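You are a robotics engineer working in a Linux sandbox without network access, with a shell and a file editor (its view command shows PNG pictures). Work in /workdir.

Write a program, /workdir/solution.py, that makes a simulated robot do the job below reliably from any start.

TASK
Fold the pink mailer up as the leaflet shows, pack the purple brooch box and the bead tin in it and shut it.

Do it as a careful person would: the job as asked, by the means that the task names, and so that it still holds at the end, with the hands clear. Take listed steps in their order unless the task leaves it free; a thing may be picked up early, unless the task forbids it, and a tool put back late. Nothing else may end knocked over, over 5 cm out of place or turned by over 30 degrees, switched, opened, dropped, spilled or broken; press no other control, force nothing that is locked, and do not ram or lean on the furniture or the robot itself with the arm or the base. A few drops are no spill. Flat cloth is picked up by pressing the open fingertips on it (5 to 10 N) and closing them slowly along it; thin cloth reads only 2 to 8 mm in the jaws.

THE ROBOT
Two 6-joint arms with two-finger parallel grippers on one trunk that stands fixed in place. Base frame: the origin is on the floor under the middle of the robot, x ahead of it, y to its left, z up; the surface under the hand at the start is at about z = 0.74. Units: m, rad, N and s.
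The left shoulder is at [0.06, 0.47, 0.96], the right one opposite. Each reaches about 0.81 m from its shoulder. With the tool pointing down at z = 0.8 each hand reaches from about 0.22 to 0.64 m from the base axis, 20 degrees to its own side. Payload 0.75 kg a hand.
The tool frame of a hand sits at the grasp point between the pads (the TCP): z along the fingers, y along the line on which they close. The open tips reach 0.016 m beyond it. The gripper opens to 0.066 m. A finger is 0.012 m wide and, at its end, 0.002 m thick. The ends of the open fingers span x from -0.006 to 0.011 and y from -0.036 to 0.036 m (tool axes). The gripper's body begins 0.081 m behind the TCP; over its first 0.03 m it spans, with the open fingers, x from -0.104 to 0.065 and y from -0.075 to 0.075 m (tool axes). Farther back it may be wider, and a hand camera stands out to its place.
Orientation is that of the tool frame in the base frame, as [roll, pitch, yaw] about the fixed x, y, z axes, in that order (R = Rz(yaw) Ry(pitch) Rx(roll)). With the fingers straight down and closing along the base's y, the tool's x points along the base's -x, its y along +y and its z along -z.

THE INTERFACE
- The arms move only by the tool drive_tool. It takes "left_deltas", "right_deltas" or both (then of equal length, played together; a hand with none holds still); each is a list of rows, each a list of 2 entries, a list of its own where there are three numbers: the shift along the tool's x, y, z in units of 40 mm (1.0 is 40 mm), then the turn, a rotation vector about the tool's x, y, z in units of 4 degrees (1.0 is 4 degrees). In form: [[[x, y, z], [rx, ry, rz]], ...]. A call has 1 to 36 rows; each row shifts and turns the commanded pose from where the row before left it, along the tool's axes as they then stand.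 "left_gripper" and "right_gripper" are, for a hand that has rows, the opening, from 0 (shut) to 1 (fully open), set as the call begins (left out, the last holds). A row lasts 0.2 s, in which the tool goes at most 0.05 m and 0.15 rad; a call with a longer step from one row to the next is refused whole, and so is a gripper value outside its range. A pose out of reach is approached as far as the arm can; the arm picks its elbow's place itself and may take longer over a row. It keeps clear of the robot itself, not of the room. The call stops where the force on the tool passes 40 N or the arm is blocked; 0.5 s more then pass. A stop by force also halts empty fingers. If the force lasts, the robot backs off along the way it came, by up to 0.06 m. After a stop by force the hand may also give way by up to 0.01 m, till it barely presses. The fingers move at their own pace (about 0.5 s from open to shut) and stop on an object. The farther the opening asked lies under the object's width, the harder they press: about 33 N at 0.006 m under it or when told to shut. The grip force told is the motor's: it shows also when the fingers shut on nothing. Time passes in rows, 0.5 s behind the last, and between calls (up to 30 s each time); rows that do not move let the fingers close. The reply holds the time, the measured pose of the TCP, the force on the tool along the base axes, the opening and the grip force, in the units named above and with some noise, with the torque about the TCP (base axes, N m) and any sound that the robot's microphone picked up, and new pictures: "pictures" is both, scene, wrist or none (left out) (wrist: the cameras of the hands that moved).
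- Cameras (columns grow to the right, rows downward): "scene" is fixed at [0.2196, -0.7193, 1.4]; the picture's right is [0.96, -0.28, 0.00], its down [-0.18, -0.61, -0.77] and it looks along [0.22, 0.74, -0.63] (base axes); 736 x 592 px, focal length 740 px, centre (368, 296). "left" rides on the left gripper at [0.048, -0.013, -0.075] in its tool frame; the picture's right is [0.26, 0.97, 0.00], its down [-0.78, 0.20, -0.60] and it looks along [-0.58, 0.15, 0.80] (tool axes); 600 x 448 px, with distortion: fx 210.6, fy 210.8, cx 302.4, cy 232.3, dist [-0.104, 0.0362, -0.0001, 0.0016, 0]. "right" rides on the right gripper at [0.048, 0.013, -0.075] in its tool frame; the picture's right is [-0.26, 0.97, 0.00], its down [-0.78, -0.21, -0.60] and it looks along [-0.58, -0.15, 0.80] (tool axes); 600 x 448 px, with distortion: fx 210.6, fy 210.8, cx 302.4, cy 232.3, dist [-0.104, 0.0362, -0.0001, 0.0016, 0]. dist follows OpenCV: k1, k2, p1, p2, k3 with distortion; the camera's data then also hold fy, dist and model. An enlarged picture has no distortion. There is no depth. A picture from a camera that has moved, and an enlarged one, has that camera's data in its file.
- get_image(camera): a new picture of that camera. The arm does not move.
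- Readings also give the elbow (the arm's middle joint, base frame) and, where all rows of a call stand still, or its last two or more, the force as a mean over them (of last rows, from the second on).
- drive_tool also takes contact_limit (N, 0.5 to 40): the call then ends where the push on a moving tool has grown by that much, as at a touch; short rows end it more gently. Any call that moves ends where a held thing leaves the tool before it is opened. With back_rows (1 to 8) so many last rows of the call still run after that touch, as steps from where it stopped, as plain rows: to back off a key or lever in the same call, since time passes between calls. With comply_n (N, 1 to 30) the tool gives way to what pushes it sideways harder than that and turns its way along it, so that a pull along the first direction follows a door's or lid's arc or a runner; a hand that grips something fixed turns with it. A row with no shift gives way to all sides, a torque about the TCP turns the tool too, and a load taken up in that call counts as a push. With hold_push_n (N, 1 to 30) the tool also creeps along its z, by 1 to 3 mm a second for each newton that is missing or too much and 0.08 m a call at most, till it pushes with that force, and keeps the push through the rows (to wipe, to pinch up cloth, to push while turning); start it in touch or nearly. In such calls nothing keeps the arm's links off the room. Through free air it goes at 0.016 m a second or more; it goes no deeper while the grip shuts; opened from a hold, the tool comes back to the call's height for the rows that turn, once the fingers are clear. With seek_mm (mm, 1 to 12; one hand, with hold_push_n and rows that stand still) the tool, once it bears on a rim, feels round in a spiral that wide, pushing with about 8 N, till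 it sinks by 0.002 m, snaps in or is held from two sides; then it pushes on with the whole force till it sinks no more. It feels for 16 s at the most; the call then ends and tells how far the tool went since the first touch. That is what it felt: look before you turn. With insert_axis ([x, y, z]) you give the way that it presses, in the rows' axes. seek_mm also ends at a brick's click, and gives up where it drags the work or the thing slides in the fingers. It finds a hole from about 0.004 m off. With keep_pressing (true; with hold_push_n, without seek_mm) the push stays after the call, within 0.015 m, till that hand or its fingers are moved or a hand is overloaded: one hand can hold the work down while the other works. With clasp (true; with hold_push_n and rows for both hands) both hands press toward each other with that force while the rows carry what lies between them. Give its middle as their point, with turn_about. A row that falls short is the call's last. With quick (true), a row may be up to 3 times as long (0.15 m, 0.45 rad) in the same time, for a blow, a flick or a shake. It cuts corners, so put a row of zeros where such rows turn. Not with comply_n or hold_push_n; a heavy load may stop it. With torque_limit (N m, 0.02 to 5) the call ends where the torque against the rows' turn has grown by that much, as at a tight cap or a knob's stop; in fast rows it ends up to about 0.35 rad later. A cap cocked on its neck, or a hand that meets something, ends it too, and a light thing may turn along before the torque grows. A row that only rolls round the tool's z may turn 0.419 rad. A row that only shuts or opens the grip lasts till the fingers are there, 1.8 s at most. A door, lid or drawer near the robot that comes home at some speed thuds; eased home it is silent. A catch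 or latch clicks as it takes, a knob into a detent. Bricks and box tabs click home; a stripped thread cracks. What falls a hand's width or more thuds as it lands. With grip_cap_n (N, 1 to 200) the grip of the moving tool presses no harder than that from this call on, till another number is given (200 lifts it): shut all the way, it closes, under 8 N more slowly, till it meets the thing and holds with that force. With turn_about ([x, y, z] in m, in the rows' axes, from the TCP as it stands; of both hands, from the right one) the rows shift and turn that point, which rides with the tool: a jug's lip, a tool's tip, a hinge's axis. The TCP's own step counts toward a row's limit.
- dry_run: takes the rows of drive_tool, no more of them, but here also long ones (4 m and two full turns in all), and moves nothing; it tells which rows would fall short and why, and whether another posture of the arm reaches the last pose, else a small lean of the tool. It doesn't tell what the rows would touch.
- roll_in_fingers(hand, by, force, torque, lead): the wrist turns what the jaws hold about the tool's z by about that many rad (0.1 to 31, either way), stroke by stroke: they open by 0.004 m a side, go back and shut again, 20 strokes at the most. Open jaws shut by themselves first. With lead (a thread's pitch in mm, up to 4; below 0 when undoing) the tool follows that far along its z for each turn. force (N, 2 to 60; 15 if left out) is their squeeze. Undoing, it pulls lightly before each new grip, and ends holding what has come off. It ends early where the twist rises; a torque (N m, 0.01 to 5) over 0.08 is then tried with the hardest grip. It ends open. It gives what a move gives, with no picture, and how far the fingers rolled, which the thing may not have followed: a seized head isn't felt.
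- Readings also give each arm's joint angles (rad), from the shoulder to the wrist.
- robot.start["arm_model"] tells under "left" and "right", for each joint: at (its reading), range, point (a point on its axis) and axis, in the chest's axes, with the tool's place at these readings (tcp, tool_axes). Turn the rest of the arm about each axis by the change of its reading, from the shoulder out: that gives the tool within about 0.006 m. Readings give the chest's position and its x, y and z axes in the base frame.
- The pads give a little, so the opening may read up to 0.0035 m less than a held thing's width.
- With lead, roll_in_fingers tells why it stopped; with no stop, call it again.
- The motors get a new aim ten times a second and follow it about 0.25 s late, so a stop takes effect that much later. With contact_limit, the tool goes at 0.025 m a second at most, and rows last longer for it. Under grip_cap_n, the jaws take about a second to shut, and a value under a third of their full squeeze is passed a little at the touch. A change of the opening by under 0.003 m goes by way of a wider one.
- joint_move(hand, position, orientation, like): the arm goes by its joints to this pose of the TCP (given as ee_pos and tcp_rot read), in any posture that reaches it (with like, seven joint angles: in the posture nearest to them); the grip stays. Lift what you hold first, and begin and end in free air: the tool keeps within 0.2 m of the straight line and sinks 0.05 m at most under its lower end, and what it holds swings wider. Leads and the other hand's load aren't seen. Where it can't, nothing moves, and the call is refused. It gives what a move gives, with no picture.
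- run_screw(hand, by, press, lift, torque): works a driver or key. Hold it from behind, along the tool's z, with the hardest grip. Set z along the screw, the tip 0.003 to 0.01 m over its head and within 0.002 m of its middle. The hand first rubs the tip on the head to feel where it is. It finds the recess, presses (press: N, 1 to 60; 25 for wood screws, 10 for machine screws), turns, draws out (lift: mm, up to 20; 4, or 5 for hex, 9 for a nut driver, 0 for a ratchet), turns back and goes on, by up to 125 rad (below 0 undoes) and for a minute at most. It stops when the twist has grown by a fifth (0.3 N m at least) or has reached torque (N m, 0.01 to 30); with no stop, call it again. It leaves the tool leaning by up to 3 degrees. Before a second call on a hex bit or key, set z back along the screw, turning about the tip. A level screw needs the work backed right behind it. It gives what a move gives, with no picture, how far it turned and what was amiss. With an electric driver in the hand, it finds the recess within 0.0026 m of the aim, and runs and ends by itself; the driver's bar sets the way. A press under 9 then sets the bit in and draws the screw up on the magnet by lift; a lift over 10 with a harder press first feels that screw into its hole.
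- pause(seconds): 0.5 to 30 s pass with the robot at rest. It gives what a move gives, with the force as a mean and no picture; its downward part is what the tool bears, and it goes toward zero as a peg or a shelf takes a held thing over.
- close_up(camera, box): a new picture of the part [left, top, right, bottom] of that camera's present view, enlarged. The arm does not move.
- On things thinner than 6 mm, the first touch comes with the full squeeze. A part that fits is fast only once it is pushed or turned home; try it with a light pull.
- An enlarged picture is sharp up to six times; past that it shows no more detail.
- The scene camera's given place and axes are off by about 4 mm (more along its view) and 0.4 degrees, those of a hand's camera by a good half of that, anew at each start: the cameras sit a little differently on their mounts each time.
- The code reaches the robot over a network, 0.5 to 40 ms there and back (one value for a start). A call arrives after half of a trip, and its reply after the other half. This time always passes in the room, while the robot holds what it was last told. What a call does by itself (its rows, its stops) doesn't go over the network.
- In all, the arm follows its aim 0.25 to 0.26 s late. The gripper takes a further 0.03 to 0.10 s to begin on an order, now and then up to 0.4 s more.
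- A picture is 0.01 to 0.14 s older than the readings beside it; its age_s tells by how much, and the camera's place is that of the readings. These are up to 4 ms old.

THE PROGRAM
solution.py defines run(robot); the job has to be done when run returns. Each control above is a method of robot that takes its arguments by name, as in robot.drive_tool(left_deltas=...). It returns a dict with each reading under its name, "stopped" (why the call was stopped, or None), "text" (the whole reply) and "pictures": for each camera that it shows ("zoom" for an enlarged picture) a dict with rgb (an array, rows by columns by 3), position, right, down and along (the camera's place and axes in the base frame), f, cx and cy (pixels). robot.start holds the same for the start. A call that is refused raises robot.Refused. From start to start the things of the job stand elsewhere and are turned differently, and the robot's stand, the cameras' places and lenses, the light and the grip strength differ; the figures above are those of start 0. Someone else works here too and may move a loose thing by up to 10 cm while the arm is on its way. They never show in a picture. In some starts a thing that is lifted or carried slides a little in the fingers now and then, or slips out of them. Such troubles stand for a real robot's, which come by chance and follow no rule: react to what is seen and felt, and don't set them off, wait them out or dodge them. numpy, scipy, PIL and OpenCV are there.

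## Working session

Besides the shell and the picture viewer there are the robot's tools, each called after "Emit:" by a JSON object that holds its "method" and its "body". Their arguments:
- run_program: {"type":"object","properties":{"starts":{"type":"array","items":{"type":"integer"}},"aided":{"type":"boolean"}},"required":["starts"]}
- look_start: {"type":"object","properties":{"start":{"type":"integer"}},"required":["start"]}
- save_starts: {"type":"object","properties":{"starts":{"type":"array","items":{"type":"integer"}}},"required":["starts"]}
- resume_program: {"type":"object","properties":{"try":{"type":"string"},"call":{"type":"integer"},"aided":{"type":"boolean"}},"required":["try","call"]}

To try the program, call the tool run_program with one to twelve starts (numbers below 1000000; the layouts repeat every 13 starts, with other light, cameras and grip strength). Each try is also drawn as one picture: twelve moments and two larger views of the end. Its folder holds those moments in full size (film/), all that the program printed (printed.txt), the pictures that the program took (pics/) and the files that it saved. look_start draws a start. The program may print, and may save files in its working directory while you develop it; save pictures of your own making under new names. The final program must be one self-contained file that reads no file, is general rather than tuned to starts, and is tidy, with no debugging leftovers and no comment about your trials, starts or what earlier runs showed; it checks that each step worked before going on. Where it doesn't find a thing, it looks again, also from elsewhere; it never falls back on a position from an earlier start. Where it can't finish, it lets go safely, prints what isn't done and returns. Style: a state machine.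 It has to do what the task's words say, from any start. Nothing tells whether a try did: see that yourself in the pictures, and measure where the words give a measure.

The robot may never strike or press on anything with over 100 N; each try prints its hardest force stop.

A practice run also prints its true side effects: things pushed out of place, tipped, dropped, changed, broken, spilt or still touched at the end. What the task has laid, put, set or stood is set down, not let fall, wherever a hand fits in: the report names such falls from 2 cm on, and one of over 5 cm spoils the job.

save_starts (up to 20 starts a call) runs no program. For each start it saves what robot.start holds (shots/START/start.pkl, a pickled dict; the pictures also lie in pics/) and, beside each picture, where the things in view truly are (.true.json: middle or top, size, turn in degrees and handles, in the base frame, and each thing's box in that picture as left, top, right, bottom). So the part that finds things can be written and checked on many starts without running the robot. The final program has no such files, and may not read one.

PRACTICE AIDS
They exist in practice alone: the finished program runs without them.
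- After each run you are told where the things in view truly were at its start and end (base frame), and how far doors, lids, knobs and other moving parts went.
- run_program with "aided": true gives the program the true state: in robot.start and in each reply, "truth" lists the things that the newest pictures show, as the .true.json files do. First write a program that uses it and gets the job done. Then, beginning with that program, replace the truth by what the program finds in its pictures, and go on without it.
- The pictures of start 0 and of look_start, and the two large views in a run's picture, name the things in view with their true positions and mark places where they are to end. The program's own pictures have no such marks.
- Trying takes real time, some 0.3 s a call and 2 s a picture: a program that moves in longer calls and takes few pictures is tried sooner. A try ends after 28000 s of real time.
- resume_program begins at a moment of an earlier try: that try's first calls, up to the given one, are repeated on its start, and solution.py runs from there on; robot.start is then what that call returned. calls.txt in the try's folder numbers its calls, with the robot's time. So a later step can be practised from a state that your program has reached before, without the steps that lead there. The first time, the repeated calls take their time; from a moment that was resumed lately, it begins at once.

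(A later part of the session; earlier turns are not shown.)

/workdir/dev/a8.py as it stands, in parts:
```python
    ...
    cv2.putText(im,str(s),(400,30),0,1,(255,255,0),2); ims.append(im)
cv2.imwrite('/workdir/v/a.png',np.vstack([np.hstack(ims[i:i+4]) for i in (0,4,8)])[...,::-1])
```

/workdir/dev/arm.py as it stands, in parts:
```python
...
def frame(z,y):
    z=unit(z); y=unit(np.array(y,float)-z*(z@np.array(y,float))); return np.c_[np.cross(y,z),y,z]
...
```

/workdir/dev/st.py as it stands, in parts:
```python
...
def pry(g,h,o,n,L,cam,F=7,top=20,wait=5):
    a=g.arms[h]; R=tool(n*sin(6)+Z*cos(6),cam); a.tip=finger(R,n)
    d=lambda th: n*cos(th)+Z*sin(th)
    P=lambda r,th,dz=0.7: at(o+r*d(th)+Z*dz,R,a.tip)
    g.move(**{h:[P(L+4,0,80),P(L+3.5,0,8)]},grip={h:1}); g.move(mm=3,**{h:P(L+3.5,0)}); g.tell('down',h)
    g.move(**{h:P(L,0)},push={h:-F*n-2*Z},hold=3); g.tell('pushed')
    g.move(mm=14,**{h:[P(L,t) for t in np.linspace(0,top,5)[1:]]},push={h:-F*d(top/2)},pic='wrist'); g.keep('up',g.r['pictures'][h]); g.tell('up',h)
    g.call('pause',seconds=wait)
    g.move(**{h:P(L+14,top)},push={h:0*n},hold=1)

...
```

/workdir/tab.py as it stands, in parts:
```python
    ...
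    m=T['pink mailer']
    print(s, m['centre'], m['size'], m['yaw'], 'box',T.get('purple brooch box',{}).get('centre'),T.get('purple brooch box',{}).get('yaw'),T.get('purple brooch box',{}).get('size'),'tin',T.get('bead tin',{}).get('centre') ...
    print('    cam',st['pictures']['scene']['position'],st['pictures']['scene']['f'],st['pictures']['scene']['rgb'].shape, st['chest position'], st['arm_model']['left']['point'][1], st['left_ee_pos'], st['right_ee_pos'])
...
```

View /workdir/runs/020_start11/film.png

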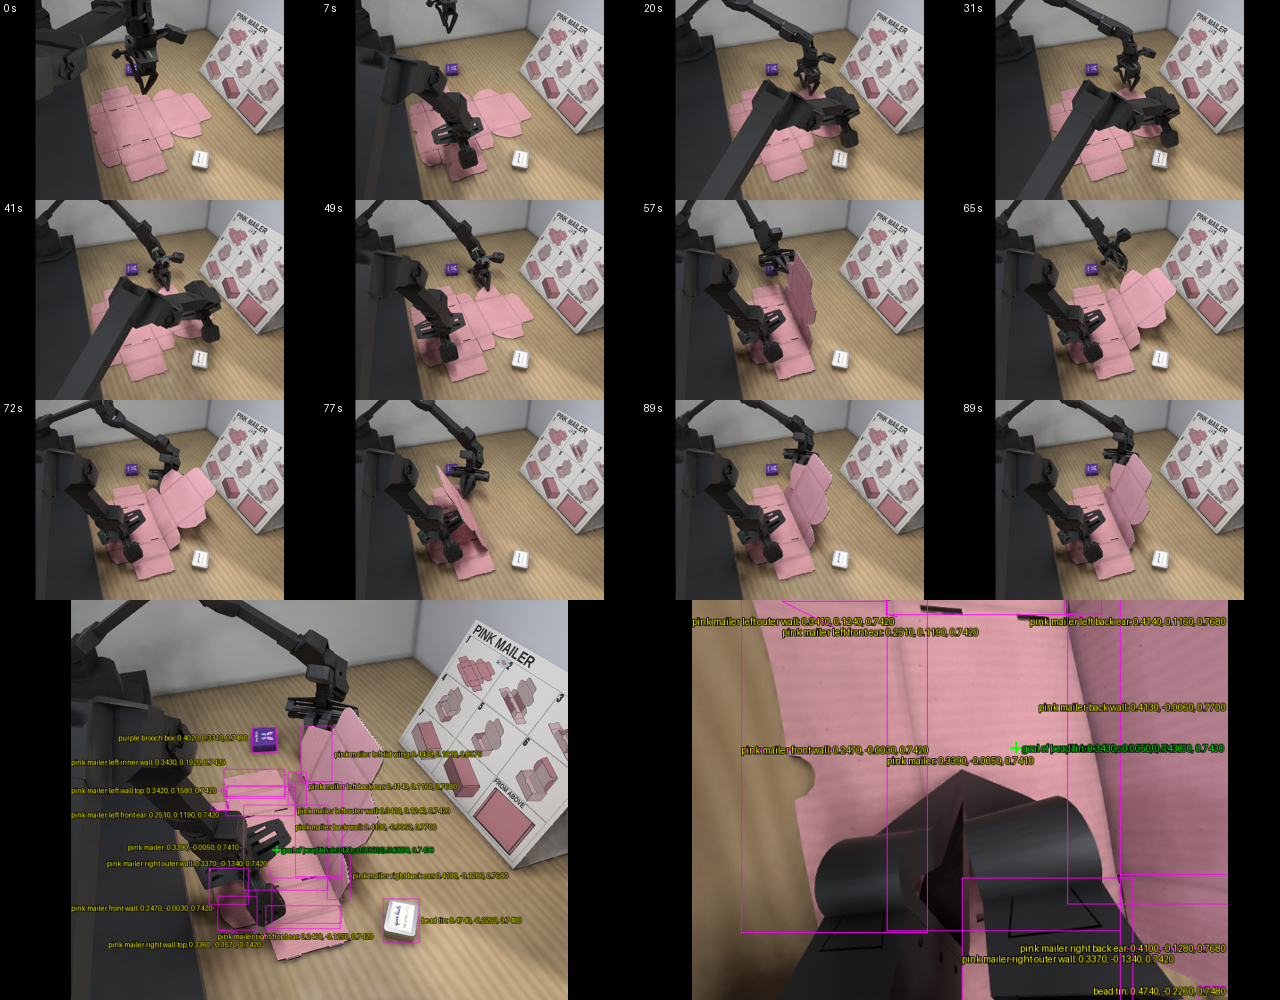

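```bash
mkdir -p /workdir/src && cd /workdir/src && cat > p0_head.py <<'E'
"""Fold the pink mailer, pack the brooch box and the bead tin in it, and shut it.

Lengths are in mm and angles in degrees, joint angles apart. Work on the mailer is planned in its
own frame: the origin is on the table under the middle of its floor, u runs to the robot's right,
v toward the lid and z up.
"""
import cv2
import numpy as np
from scipy.ndimage import gaussian_filter1d, map_coordinates
from scipy.optimize import least_squares
from scipy.spatial.transform import Rotation

U, V, Z = np.eye(3)
LEFT, RIGHT = -1, 1
SIDES = (LEFT, RIGHT)
NAME = {LEFT: "left", RIGHT: "right"}
TABLE = 740.0


class Trouble(Exception):
    """A step cannot be carried out."""


# ---------------------------------------------------------------- geometry

def sin(degrees):
    return np.sin(np.radians(degrees))


def cos(degrees):
    return np.cos(np.radians(degrees))


def unit(vector):
    return np.asarray(vector, float) / np.linalg.norm(vector)


def wrap(degrees, period=360):
    return (degrees + period / 2) % period - period / 2


def turn(axis, degrees):
    x, y, z = axis
    cross = np.array([[0, -z, y], [z, 0, -x], [-y, x, 0]])
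    return np.eye(3) + sin(degrees) * cross + (1 - cos(degrees)) * cross @ cross


def place(point=(0, 0, 0), axes=np.eye(3)):
    pose = np.eye(4)
    pose[:3, :3], pose[:3, 3] = axes, point
    return pose


def about(point, axis, degrees):
    axes = turn(axis, degrees)
    return place(point - axes @ point, axes)


def nudge(change):
    """The pose for a shift and a rotation vector."""
    return place(change[:3], Rotation.from_rotvec(change[3:], degrees=True).as_matrix())


def apply(pose, points):
    return np.asarray(points, float) @ pose[:3, :3].T + pose[:3, 3]


def inverse(pose):
    return place(-pose[:3, :3].T @ pose[:3, 3], pose[:3, :3].T)


def rotation_vector(axes):
    return Rotation.from_matrix(axes).as_rotvec(degrees=True)


def gap(a, b):
    """The distance and the angle between two poses."""
    angle = np.arccos(np.clip((np.sum(a[:3, :3] * b[:3, :3]) - 1) / 2, -1, 1))
    return np.linalg.norm(a[:3, 3] - b[:3, 3]), np.degrees(angle)


def blend(a, b, share):
    swing = nudge(np.r_[0, 0, 0, share * rotation_vector(a[:3, :3].T @ b[:3, :3])])
    return place(a[:3, 3] + share * (b[:3, 3] - a[:3, 3]), a[:3, :3] @ swing[:3, :3])


def on_table(x, y, yaw):
    return place((x, y, TABLE), turn(Z, yaw))


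E
cat > p1_arms.py <<'E'
# ---------------------------------------------------------------- arms

JOINTS = [0, 1, 3, 4, 5, 6]
JOINT_STIFFNESS = np.array([70, 280, 250, 78, 45, 12.0])    # N m / rad
USUAL_JOINTS = np.radians([40, 25, 90, 20, 60, 0])
OPEN = 66.0
TIP = np.array([2.0, 0.0, 16.0])                            # between the fingertips, tool frame


def tool(back, camera):
    """Tool axes for a hand whose wrist lies toward `back` and whose camera is toward `camera`."""
    z = -unit(back)
    x = unit(camera - z * (z @ camera))
    return np.c_[x, np.cross(z, x), z]


def finger(axes, toward, opening=OPEN):
    """The tip of the finger that stands toward a direction, in the tool frame."""
    return TIP + np.sign(axes[:, 1] @ toward) * opening / 2 * V


def at(point, axes, tip=TIP):
    return place(point - axes @ tip, axes)


class Hand:
    """One arm: its kinematics, its calibration and the aim that its motors have."""

    def __init__(self, side, start):
        self.name = NAME[side]
        model = start["arm_model"][self.name]
        chest = np.array(start["chest position"])
        self.zero = np.array(model["at"])[JOINTS]
        self.limits = np.array(model["range"])[JOINTS]
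        self.points = 1000 * (np.array(model["point"])[JOINTS] + chest)
        self.axes = np.array([unit(model["axis"][j]) for j in JOINTS])
        u, _, vt = np.linalg.svd(np.array(model["tool_axes"]).T)
        self.home = place(1000 * (model["tcp"] + chest), u @ vt)
        self.offsets = np.zeros(6)
        self.shift = np.zeros(3)
        self.mount = np.zeros(6)
        self.restart(start)

    def restart(self, reading):
        self.aim = self.pose_read(reading)
        self.joints = self.joints_read(reading)
        self.drift = np.zeros(6)
        self.push = np.zeros(3)

    def chain(self, joints):
        """The tool's pose and the Jacobian at these joint angles."""
        axes, origin, points, directions = np.eye(3), np.zeros(3), [], []
        for point, axis, angle in zip(self.points, self.axes, np.degrees(joints - self.zero)):
            points.append(axes @ point + origin)
            directions.append(axes @ axis)
            swing = turn(axis, angle)
            origin, axes = origin + axes @ (point - swing @ point), axes @ swing
        pose = place(origin, axes) @ self.home
        return pose, np.c_[np.cross(directions, pose[:3, 3] - np.array(points)), directions].T

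    def invert(self, pose, joints):
        scale = np.array([1e-3, 1e-3, 1e-3, 1, 1, 1])
        for _ in range(40):
            now, jacobian = self.chain(joints)
            swing = np.radians(rotation_vector(pose[:3, :3] @ now[:3, :3].T))
            error, jacobian = scale * np.r_[pose[:3, 3] - now[:3, 3], swing], scale[:, None] * jacobian
            if np.abs(error).max() < 1e-5:
                return joints
            step = np.linalg.solve(jacobian.T @ jacobian + 1e-6 * np.eye(6), jacobian.T @ error)
            joints = joints + step * min(1, 0.4 / np.abs(step).max())
        raise Trouble(f"the {self.name} hand cannot reach its place")

    def pose_read(self, reading):
        axes = Rotation.from_euler("xyz", reading[self.name + "_tcp_rot"]).as_matrix()
        return place(1000 * np.array(reading[self.name + "_ee_pos"]), axes)

    def joints_read(self, reading):
        return self.invert(self.pose_read(reading), np.array(reading[self.name + "_joint angles"])[JOINTS])

    def pose(self, joints):
        """Where the tool truly is when the joints read so."""
        return place(self.shift) @ self.chain(joints + self.offsets)[0]

    def solve(self, pose, near):
        joints = self.invert(place(-self.shift) @ pose, near + self.offsets) - self.offsets
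        if np.any(joints < self.limits[:, 0]) or np.any(joints > self.limits[:, 1]):
            raise Trouble(f"the {self.name} hand cannot turn that far")
        return joints

    def row(self, joints, force):
        """The row to these joints; it aims ahead by their sag, their friction and the wanted push."""
        self.drift = np.clip(self.drift + np.degrees(joints - self.joints) / 0.15, -1, 1)
        self.joints = joints
        load = np.sin(joints[1] + 0.2)
        sag = np.array([0, -0.05 - 0.6 * load, 0.1, 0, -0.15, 0])
        friction = np.array([0.08, 0.5 + 0.7 * load, 0.35, 0.1, 0.2, 0.15])
        pose, jacobian = self.chain(joints)
        torque = jacobian.T @ np.r_[force, np.cross(pose[:3, :3] @ TIP, force)] / 1000
        aim = self.chain(joints + np.radians(sag + friction * self.drift) + torque / JOINT_STIFFNESS)[0]
        step, self.aim = inverse(self.aim) @ aim, aim
        return [(step[:3, 3] / 40).tolist(), (rotation_vector(step[:3, :3]) / 4).tolist()]


class Arms:
    """Moves both hands. Poses and pushes are given in `frame`, in dicts by side."""

    def __init__(self, robot):
        self.robot = robot
        self.reading = robot.start
        self.hands = {side: Hand(side, robot.start) for side in SIDES}
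        self.frame = np.eye(4)

    def wanted(self, side):
        hand = self.hands[side]
        return inverse(self.frame) @ hand.pose(hand.joints)

    def reached(self, side):
        hand = self.hands[side]
        return inverse(self.frame) @ hand.pose(hand.joints_read(self.reading))

    def width(self, side):
        return 1000 * self.reading[NAME[side] + "_width"]

    def move(self, paths, step=20, swing=7, **options):
        """Goes in straight lines from pose to pose, at most `step` mm and `swing` degrees a row."""
        paths = {side: path if isinstance(path, list) else [path] for side, path in paths.items()}
        tracks = {side: [self.hands[side].joints] for side in paths}
        for index in range(max(map(len, paths.values()))):
            legs = {side: (self.hands[side].pose(tracks[side][-1]), self.frame @ path[min(index, len(path) - 1)])
                    for side, path in paths.items()}
            sizes = np.array([gap(*leg) for leg in legs.values()]) / (step, swing)
            count = max(1, int(np.ceil(sizes.max() - 0.01)))
            for side, leg in legs.items():
                for k in range(1, count + 1):
                    tracks[side].append(self.hands[side].solve(blend(*leg, k / count), tracks[side][-1]))
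        return self.play({side: track[1:] for side, track in tracks.items()}, **options)

    def travel(self, poses, **options):
        """Goes by the joints, through free air."""
        tracks, count = {}, 1
        ends = {side: self.hands[side].solve(self.frame @ pose, USUAL_JOINTS * (-side, 1, 1, -side, 1, 1))
                for side, pose in poses.items()}
        while True:
            tracks = {side: np.linspace(self.hands[side].joints, end, count + 1) for side, end in ends.items()}
            ways = [[self.hands[side].pose(joints) for joints in track] for side, track in tracks.items()]
            size = max(np.max(np.divide(gap(a, b), (35, 7))) for way in ways for a, b in zip(way, way[1:]))
            if size <= 1:
                return self.play({side: list(track[1:]) for side, track in tracks.items()}, **options)
            count = int(count * size) + 1

    def play(self, tracks, push=None, grip=None, stay=0, **options):
        """Sends joint tracks; a push lasts till another is given. Tells whether all rows ran."""
        rows = {}
        for side, track in tracks.items():
            hand, track = self.hands[side], track + track[-1:] * stay
            before = hand.push
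            if push and side in push:
                hand.push = self.frame[:3, :3] @ push[side]
            ramp = np.minimum(1, np.arange(1, len(track) + 1) / min(3, len(track)))
            rows[side] = [hand.row(joints, before + share * (hand.push - before)) for joints, share in zip(track, ramp)]
        options.update({NAME[side] + "_gripper": opening / OPEN for side, opening in (grip or {}).items()})
        for first in range(0, max(map(len, rows.values())), 36):
            deltas = {NAME[side] + "_deltas": rows[side][first:first + 36] for side in rows}
            self.reading = self.robot.drive_tool(**deltas, **options)
            if self.reading["stopped"]:
                for side in rows:
                    self.hands[side].restart(self.reading)
                return False
        return True

    def wait(self, seconds):
        self.reading = self.robot.pause(seconds=seconds)


E
cat > p2_mailer.py <<'E'
# ---------------------------------------------------------------- the mailer

CARD = 2.8
HALF_WIDTH, HALF_DEPTH, WALL = 98.3, 61.5, 61.0
EAR_ROOT, EAR_TIP = 95.0, 152.6
TOP_ROOT, INNER_ROOT, INNER_TIP = 159.3, 166.2, 225.3
LID_ROOT, TUCK_ROOT, TUCK_TIP = 122.7, 241.8, 296.3
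WING_ROOT, WING_TIP = 86.5, 139.3


def mirrored(half):
    return half + [(-u, v) for u, v in half[::-1]]


def panels():
    """Each panel's parent, a point of its crease, the way it lies from there, and its outline."""
    table = {
        "floor": (None, (0, 0), V, mirrored([(HALF_WIDTH, -HALF_DEPTH), (HALF_WIDTH, HALF_DEPTH)])),
        "front": ("floor", (0, -HALF_DEPTH), -V,
                  mirrored([(4, -112), (9, -116), (11, -121.8), (EAR_ROOT, -121.8), (EAR_ROOT, -HALF_DEPTH)])),
        "back": ("floor", (0, HALF_DEPTH), V, mirrored([(EAR_ROOT, HALF_DEPTH), (EAR_ROOT, LID_ROOT)])),
        "lid": ("back", (0, LID_ROOT), V, mirrored([(WING_ROOT, LID_ROOT), (WING_ROOT, TUCK_ROOT)])),
        "tuck": ("lid", (0, TUCK_ROOT), V,
                 mirrored([(82.6, TUCK_ROOT), (83, 274.5), (81, 283), (76, 290), (69, 295), (61, TUCK_TIP)])),
    }
    ear = [(EAR_ROOT, 64), (EAR_TIP, 68.6), (EAR_TIP, 104.1), (128, 117.5), (EAR_ROOT, 119.6)]
    halves = {
        "wing": ("lid", WING_ROOT, [(WING_ROOT, 124.5), (96, 126.3), (104.6, 130.8), (113.4, 138), (122, 147.8),
                                    (130.5, 161.2), (WING_TIP, 175.5), (WING_TIP, 217), (WING_ROOT, 234.8)]),
        "back ear": ("back", EAR_ROOT, ear),
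        "front ear": ("front", EAR_ROOT, [(u, -v) for u, v in ear]),
        "outer": ("floor", HALF_WIDTH, [(HALF_WIDTH, -62.3), (TOP_ROOT, -62.3), (TOP_ROOT, 62.3), (HALF_WIDTH, 62.3)]),
        "top": ("outer", TOP_ROOT, [(TOP_ROOT, -58.7), (INNER_ROOT, -58.3), (INNER_ROOT, 58.3), (TOP_ROOT, 58.7)]),
        "inner": ("top", INNER_ROOT, [(INNER_ROOT, -58.3), (INNER_TIP, -55.4), (INNER_TIP, 55.4), (INNER_ROOT, 58.3)]),
    }
    for side in SIDES:
        for name, (parent, root, outline) in halves.items():
            table[name, side] = ((parent, side) if parent in halves else parent, (side * root, 0), side * U,
                                 [(side * u, v) for u, v in outline])
    return table


PANELS = panels()
CREASES = [name for name in PANELS if name != "floor"]


def folded(angles):
    """The pose of each panel in the mailer's frame; a panel's own frame is that of the flat blank."""
    poses = {}
    for name, (parent, root, way, _) in PANELS.items():
        if parent is None:
            poses[name] = np.eye(4)
        else:
            poses[name] = poses[parent] @ about(np.r_[root, CARD / 2], np.cross(way, Z), angles.get(name, 0))
    return poses


E
cat > ../dev/lib.py <<'E'
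"""dev loader: executes the parts in one namespace"""
import glob,pickle,sys,time
for _f in sorted(glob.glob('/workdir/src/p*.py')):
    exec(compile(open(_f).read(),_f,'exec'))
np.set_printoptions(precision=1, suppress=True, linewidth=200)
E
cat > ../dev/view.py <<'E'
from lib import *
from scipy.spatial import cKDTree
def boxpts(lo,hi,s=6):
    g=np.stack(np.meshgrid(*[np.linspace(a,b,max(2,int((b-a)/s)+1)) for a,b in zip(lo,hi)]),-1).reshape(-1,3)
    return g[np.any((g==lo)|(g==hi),1)]
def handpts(w):
    F=[]
    for d in np.arange(0,76,2.5):
        for s in(1,-1):
            xs=np.linspace(max(-4-d*.36,-28),min(8+d*.36,30),7)
            for y in (w/2+d*.087,w/2+2+d*.384): F+=[(x,s*y,16-d) for x in xs]
    G=[boxpts((-15,s*(w/2+22)-12,-81),(15,s*(w/2+22)+12,-60)) for s in(1,-1)]
    return dict(finger=np.array(F),root=np.vstack(G),rail=boxpts((-20,-72,-105),(20,72,-81)),cam=boxpts((25,-25,-112),(65,25,-78)),
      brk=np.vstack([boxpts((-115,-24,-148),(-65,24,-98)),boxpts((-65,-12,-125),(-20,12,-105))]),body=boxpts((-25,-25,-215),(25,25,-105)))
def panelpts(angles,s=3):
    P=folded(angles); out={}
    for n,(_,_,_,o) in PANELS.items():
        o=np.array(o,'f4'); lo,hi=o.min(0),o.max(0)
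        if n not in _c:
            g=np.stack(np.meshgrid(np.arange(lo[0],hi[0],s),np.arange(lo[1],hi[1],s)),-1).reshape(-1,2)
            g=[p for p in g if cv2.pointPolygonTest(o,(float(p[0]),float(p[1])),False)>=0]
            for a,b in zip(o,np.roll(o,1,0)): g+=list(np.linspace(a,b,int(np.linalg.norm(a-b)/s)+2))
            _c[n]=np.c_[np.array(g),np.full(len(g),1.4)]
        out[n]=apply(P[n],_c[n])
    return out
_c={}
START=pickle.load(open('/workdir/shots/11/start.pkl','rb'))
HS={s:Hand(s,START) for s in SIDES}
def nm(n): return n if isinstance(n,str) else f'{"LR"[n[1]>0]}{n[0]}'
def check(tag,hands,angles,x0=410,y0=0,near=12,out=None):
    """hands: {side:(pose,opening)}"""
    M=on_table(x0,y0,-90); PP=panelpts(angles); T={n:cKDTree(p) for n,p in PP.items()}; W={}; msg=[]
    for s,(pose,w) in hands.items():
        H={k:apply(pose,p) for k,p in handpts(w).items()}; h=HS[s]
        try:
            q=h.invert(M@pose,USUAL_JOINTS*(-s,1,1,-s,1,1)); ql=np.degrees(q).round(0).astype(int)
            bad=np.any(q<h.limits[:,0]+.05)|np.any(q>h.limits[:,1]-.05)
            ax,o,pts=np.eye(3),np.zeros(3),[]
            for p,a,an in zip(h.points,h.axes,np.degrees(q-h.zero)):
                pts.append(ax@p+o); sw=turn(a,an); o,ax=o+ax@(p-sw@p),ax@sw
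            pts=apply(inverse(M),pts); wr=apply(pose,(0,0,-200))
            line=np.linspace(pts[2],wr,30); H['arm']=np.vstack([line+25*d for d in np.r_[np.eye(3),-np.eye(3)]])
            msg.append(f'{NAME[s]} q={ql.tolist()}{" LIMIT" if bad else ""} reach={np.linalg.norm(wr-pts[1]):.0f}')
        except Trouble: msg.append(f'{NAME[s]} UNREACHABLE')
        W[s]=H; c=[]
        for k,p in H.items():
            for n,t in T.items():
                d=t.query(p,distance_upper_bound=near+2)[0].min()-1.4
                if d<near: c.append(f'{k}/{nm(n)}={d:.0f}')
            if p[:,2].min()<near and k!='finger': c.append(f'{k}/table={p[:,2].min():.0f}')
            w_=apply(M,p); d=np.hypot(np.maximum(w_[:,0]-178,0),np.maximum(w_[:,2]-833,0)).min()
            if d<near+5: c.append(f'{k}/platform={d:.0f}')
        msg.append(' '.join(c)+f' maxx={max(apply(M,p)[:,0].max() for p in H.values()):.0f}')
    if len(W)==2:
        best=min((cKDTree(p).query(q)[0].min(),a,b) for a,p in W[-1].items() for b,q in W[1].items()); msg.append(f'hands {best[0]:.0f} {best[1]}/{best[2]}')
    print(tag,'|',' | '.join(msg))
    if out is not None:
        ims=[]
        for R,c in((np.array([[1,0,0],[0,-1,0],[0,0,1]]),(300,250)),(np.array([[1,0,0],[0,0,-1],[0,-1,0]]),(300,350)),(np.array([[0,1,0],[0,0,-1],[1,0,0]]),(300,350))):
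            im=np.full((400,600,3),255,'u1'); A=[(p,(200-20*(i%4),150-25*(i%3),250)) for i,p in enumerate(PP.values())]
            A+=[(p,(200,60,0) if s<0 else (0,130,0)) for s,H in W.items() for p in H.values()]
            A.append((boxpts((-300,178-x0-60,85),(300,178-x0,93),10),(0,0,0)))
            P=np.vstack([p for p,_ in A])@R.T; C=np.vstack([np.tile(c_,(len(p),1)) for p,c_ in A])
            for i in np.argsort(P[:,2]): cv2.circle(im,(int(P[i,0]+c[0]),int(P[i,1]+c[1])),1,tuple(int(x) for x in C[i]),-1)
            cv2.putText(im,tag,(5,15),0,0.5,(0,0,0)); ims.append(im)
        out.append(np.hstack(ims))
def save(out,f='/workdir/v/a.png'): cv2.imwrite(f,np.vstack(out))
E
cd ../dev && cat > c1.py <<'E'
from view import *
out=[]
P=lambda th,R,u=-75,r=48: at(np.array([u,61.5+r*cos(th),r*sin(th)]),R)
R=tool([-.72,.52,.46],-Z)
for x0,b,hp in((345,[.6,-.3,.74],(20,-45,3)),(360,[.5,-.5,.7],(20,-48,3)),(360,[.55,-.42,.72],(30,-48,3))):
  for th in(36,120,130,138):
    check(f'x0 {x0} bw{th}',{-1:(P(th-4,R),0),1:(at(np.array(hp),tool(b,Z)),0)},{'back':th,('wing',-1):25},x0,out=out if th==130 else None)
save(out)
E
python3 c1.py
```

```text
x0 345 bw36 | left q=[26, 67, 55, 62, 84, -123] reach=562 | finger/back=-1 finger/lid=-1 finger/Lwing=-1 finger/Lback ear=-0 root/Lwing=2 rail/Lwing=1 brk/Lwing=8 body/Lwing=6 maxx=594 | right q=[61, 36, 116, 174, 15, 4] LIMIT reach=368 | finger/floor=-1 finger/front=4 rail/platform=14 brk/table=9 brk/platform=13 maxx=341 | hands 169 finger/finger
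x0 345 bw120 | left q=[29, 54, 78, 65, 77, -131] reach=505 | finger/back=-0 finger/lid=6 finger/Lwing=8 finger/Lback ear=4 maxx=532 | right q=[61, 36, 116, 174, 15, 4] LIMIT reach=368 | finger/floor=-1 finger/front=4 rail/Rwing=10 rail/platform=14 brk/table=9 brk/platform=13 maxx=341 | hands 127 finger/finger
x0 345 bw130 | left q=[29, 54, 80, 66, 76, -133] reach=499 | finger/back=-1 finger/lid=7 finger/Lwing=10 finger/Lback ear=3 maxx=525 | right q=[61, 36, 116, 174, 15, 4] LIMIT reach=368 | finger/floor=-1 finger/front=4 rail/lid=6 rail/Rwing=-0 rail/platform=14 cam/lid=-1 cam/tuck=0 cam/Rwing=6 brk/table=9 brk/platform=13 body/Rwing=12 maxx=341 | hands 121 finger/finger
x0 345 bw138 | left q=[30, 54, 82, 66, 75, -134] reach=495 | finger/back=-1 finger/lid=8 finger/Lwing=11 finger/Lback ear=2 maxx=520 | right q=[61, 36, 116, 174, 15, 4] LIMIT reach=368 | finger/floor=-1 finger/front=4 finger/lid=4 root/lid=5 root/Rwing=5 rail/lid=-0 rail/Rwing=-1 rail/platform=14 cam/lid=-1 cam/tuck=-0 cam/Rwing=-1 brk/table=9 brk/platform=13 body/lid=-1 body/tuck=6 body/Rwing=-1 maxx=341 | hands 117 finger/finger
x0 360 bw36 | left q=[25, 70, 48, 61, 86, -120] LIMIT reach=575 | finger/back=-1 finger/lid=-1 finger/Lwing=-1 finger/Lback ear=-0 root/Lwing=2 rail/Lwing=1 brk/Lwing=8 body/Lwing=6 maxx=609 | right q=[67, 38, 115, 226, 22, -28] LIMIT reach=375 | finger/floor=-1 finger/front=1 rail/platform=11 brk/table=0 brk/platform=0 maxx=323 | hands 171 finger/finger
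x0 360 bw120 | left q=[28, 56, 74, 64, 78, -129] reach=518 | finger/back=-0 finger/lid=6 finger/Lwing=8 finger/Lback ear=4 maxx=547 | right q=[67, 38, 115, 226, 22, -28] LIMIT reach=375 | finger/floor=-1 finger/front=1 rail/platform=11 brk/table=0 brk/platform=0 maxx=323 | hands 129 finger/finger
x0 360 bw130 | left q=[28, 56, 76, 64, 77, -131] reach=512 | finger/back=-1 finger/lid=7 finger/Lwing=10 finger/Lback ear=3 maxx=540 | right q=[67, 38, 115, 226, 22, -28] LIMIT reach=375 | finger/floor=-1 finger/front=1 rail/platform=11 cam/lid=7 cam/tuck=7 brk/table=0 brk/platform=0 maxx=323 | hands 123 finger/finger
x0 360 bw138 | left q=[29, 56, 77, 65, 77, -132] reach=508 | finger/back=-1 finger/lid=8 finger/Lwing=11 finger/Lback ear=2 maxx=535 | right q=[67, 38, 115, 226, 22, -28] LIMIT reach=375 | finger/floor=-1 finger/front=1 rail/Rwing=-0 rail/platform=11 cam/lid=-1 cam/tuck=-0 cam/Rwing=8 brk/table=0 brk/platform=0 maxx=323 | hands 119 finger/finger
x0 360 bw36 | left q=[25, 70, 48, 61, 86, -120] LIMIT reach=575 | finger/back=-1 finger/lid=-1 finger/Lwing=-1 finger/Lback ear=-0 root/Lwing=2 rail/Lwing=1 brk/Lwing=8 body/Lwing=6 maxx=609 | right q=[63, 36, 118, 204, 19, -15] LIMIT reach=363 | finger/floor=-1 finger/front=1 rail/platform=16 brk/table=4 brk/platform=0 maxx=336 | hands 177 finger/finger
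x0 360 bw120 | left q=[28, 56, 74, 64, 78, -129] reach=518 | finger/back=-0 finger/lid=6 finger/Lwing=8 finger/Lback ear=4 maxx=547 | right q=[63, 36, 118, 204, 19, -15] LIMIT reach=363 | finger/floor=-1 finger/front=1 rail/platform=16 brk/table=4 brk/platform=0 maxx=336 | hands 136 finger/finger
x0 360 bw130 | left q=[28, 56, 76, 64, 77, -131] reach=512 | finger/back=-1 finger/lid=7 finger/Lwing=10 finger/Lback ear=3 maxx=540 | right q=[63, 36, 118, 204, 19, -15] LIMIT reach=363 | finger/floor=-1 finger/front=1 rail/Rwing=7 rail/platform=16 cam/lid=-0 cam/tuck=-1 cam/Rwing=7 brk/table=4 brk/platform=0 maxx=336 | hands 131 finger/finger
x0 360 bw138 | left q=[29, 56, 77, 65, 77, -132] reach=508 | finger/back=-1 finger/lid=8 finger/Lwing=11 finger/Lback ear=2 maxx=535 | right q=[63, 36, 118, 204, 19, -15] LIMIT reach=363 | finger/floor=-1 finger/front=1 rail/Rwing=-1 rail/platform=16 cam/lid=-1 cam/tuck=-1 cam/Rwing=-0 brk/table=4 brk/platform=0 body/Rwing=7 maxx=336 | hands 127 finger/finger
```

```bash
cd /workdir/dev && cat > c2.py <<'E'
from view import *
h=HS[1]
print(np.degrees(h.limits).T)
for x0,p in((345,(20,-45,3)),(410,(20,0,3)),(410,(200,0,3))):
    M=on_table(x0,0,-90); print(x0,p,' rows: lean; cols azimuth -60..60 (toward +v); roll/pitch')
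    for ln in(10,20,30,40,50,60):
        o=''
        for az in(-60,-30,-15,0,15,30,60):
            b=np.array([sin(ln)*cos(az),sin(ln)*sin(az),cos(ln)])
            try:
                q=np.degrees(h.invert(M@at(np.array(p),tool(b,Z)),USUAL_JOINTS*(-1,1,1,-1,1,1))); o+=f'{wrap(q[3]):6.0f}/{q[4]:3.0f}/{wrap(q[5]):4.0f}'
            except Trouble: o+='      ---------'
        print(ln,o)
E
python3 c2.py
```

```text
[[-175. -104.    2. -175. -105. -175.]
 [ 175.   70.  178.  175.  126.  175.]]
345 (20, -45, 3)  rows: lean; cols azimuth -60..60 (toward +v); roll/pitch
10     -8/ 43/-140    -1/ 40/-178     4/ 40/ 163     8/ 42/ 144    10/ 45/ 127    12/ 49/ 110    12/ 57/  81
20    -24/ 31/-124    -2/ 23/-176    13/ 25/ 154    22/ 30/ 129    26/ 36/ 111    27/ 44/  96    23/ 60/  71
30    -52/ 24/ -95   -11/  7/-167    46/ 11/ 120    52/ 21/  98    49/ 32/  87    44/ 43/  78    33/ 65/  63
40    -87/ 26/ -58  -171/ 11/  -7   127/ 14/  38    93/ 23/  56    73/ 34/  62    59/ 46/  62    41/ 71/  57
50   -109/ 35/ -34  -175/ 28/  -2   149/ 29/  15   116/ 34/  31    90/ 41/  42    71/ 52/  49    49/ 78/  52
60   -119/ 47/ -21  -176/ 46/  -1   155/ 46/   8   126/ 47/  18   101/ 51/  30    80/ 60/  39    56/ 85/  49
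410 (20, 0, 3)  rows: lean; cols azimuth -60..60 (toward +v); roll/pitch
10     -5/ 52/-153     2/ 50/ 170     5/ 52/ 152     8/ 55/ 135    10/ 59/ 119    11/ 63/ 104    10/ 74/  75
20    -14/ 36/-144     6/ 33/ 167    15/ 37/ 143    20/ 43/ 123    23/ 50/ 107    23/ 59/  94    20/ 80/  70
30    -35/ 23/-123    17/ 16/ 155    36/ 24/ 122    40/ 34/ 104    38/ 46/  92    35/ 58/  82    28/ 87/  67
40    101/-19/ 101   101/  7/  71    78/ 19/  79    65/ 32/  78    55/ 46/  75    47/ 60/  72      ---------
50   -116/ 26/ -40   155/ 20/  17   115/ 26/  41    88/ 37/  54    70/ 49/  60    58/ 64/  63      ---------
60   -132/ 39/ -23   163/ 36/   8   131/ 39/  24   103/ 45/  38    82/ 56/  49    67/ 70/  56      ---------
410 (200, 0, 3)  rows: lean; cols azimuth -60..60 (toward +v); roll/pitch
10     -3/ 30/-169     8/ 32/ 149    12/ 34/ 130    14/ 38/ 113    14/ 42/  97    14/ 46/  83    11/ 53/  56
20    -12/ 15/-159    28/ 19/ 128    33/ 26/ 107    33/ 33/  92    31/ 41/  79    27/ 48/  68    20/ 62/  48
30     66/ -6/ 123    83/ 14/  72    67/ 24/  71    55/ 34/  68    46/ 43/  63    39/ 53/  57    26/ 71/  43
40   -160/ 21/ -11   123/ 24/  28    94/ 30/  41    73/ 39/  47    58/ 49/  49    47/ 60/  48    31/ 80/  40
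50   -165/ 39/  -4   136/ 39/  13   108/ 42/  24    84/ 48/  33    67/ 57/  39    54/ 67/  41    36/ 90/  38
60   -166/ 57/  -1   140/ 55/   5   114/ 54/  14    91/ 58/  24    73/ 65/  32    59/ 75/  36    42/100/  38
```

```bash
cd /workdir/dev && cat > c3.py <<'E'
from view import *
import json
ims=[]
for n in range(13):
    T={}
    for c in('scene','left','right'):
        for t in json.load(open(f'/workdir/shots/{n}/pics/000_{c}.true.json'))['things']: T[t['name']]=t
    s=pickle.load(open(f'/workdir/shots/{n}/start.pkl','rb')); p=s['pictures']['scene']
    # rectified scene on the table plane
    ys,xs=np.meshgrid(np.arange(600,-500,-2.5),np.arange(850,100,-2.5)); X=np.stack([xs,ys,np.full_like(xs,740)],-1)-1000*p['position']
    d=X@np.c_[p['right'],p['down'],p['along']]; m=(d[...,:2]/d[...,2:]*p['f']+(p['cx'],p['cy'])).astype('f4')
    im=cv2.remap(p['rgb'][...,::-1].copy(),m[...,0],m[...,1],1)
    px=lambda P:np.c_[(600-P[:,1])/2.5,(850-P[:,0])/2.5].astype('i4')
    for k,(_,_,_,o) in PANELS.items():
        cv2.polylines(im,[px(apply(on_table(310,40,-90),np.c_[o,np.zeros(len(o))]))],True,(0,255,0),1)
    cv2.line(im,(0,100),(440,100),(0,255,255),1); cv2.putText(im,str(n),(5,20),0,.7,(0,0,255),2); ims.append(im)
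    print(n,*[f"{k[:6]} {np.array(T[k]['centre'][:2])*1000} {T[k]['yaw']}" for k in('pink mailer','purple brooch box','bead tin')],[k for k in T if not k.startswith(('pink','purple','bead'))])
ims+=[ims[0]*0]*3
cv2.imwrite('/workdir/v/a.png',np.vstack([np.hstack(ims[i:i+4]) for i in range(0,16,4)]))
E
python3 c3.py
```

```text
0 pink m [333.  57.] -123.0 purple [285. 367.] 43.0 bead t [ 316. -266.] -38.0 []
1 pink m [315.  84.] -72.0 purple [475. 369.] -166.0 bead t [ 326. -308.] -28.0 []
2 pink m [326.  -3.] -96.0 purple [480. 297.] 43.0 bead t [ 533. -305.] 106.0 []
3 pink m [298.  54.] -85.0 purple [242. 352.] -39.0 bead t [ 284. -280.] 73.0 []
4 pink m [295.  99.] -100.0 purple [475. 299.] -45.0 bead t [ 430. -227.] 126.0 []
5 pink m [307.  44.] -128.0 purple [346. 316.] -139.0 bead t [ 498. -255.] 172.0 []
6 pink m [290.  59.] -68.0 purple [451. 473.] -35.0 bead t [ 528. -284.] -44.0 []
7 pink m [296.  24.] -61.0 purple [365. 389.] 16.0 bead t [ 531. -259.] 104.0 []
8 pink m [348. 129.] -94.0 purple [313. 414.] -3.0 bead t [ 401. -297.] 77.0 []
9 pink m [282. 103.] -107.0 purple [467. 385.] 41.0 bead t [ 430. -248.] -142.0 []
10 pink m [345. 169.] -97.0 purple [458. 470.] 156.0 bead t [ 489. -223.] 153.0 []
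11 pink m [304.   0.] -88.0 purple [402. 331.] -103.0 bead t [ 474. -226.] 56.0 []
12 pink m [317.  98.] -75.0 purple [361. 310.] 14.0 bead t [ 461. -243.] -111.0 []
```

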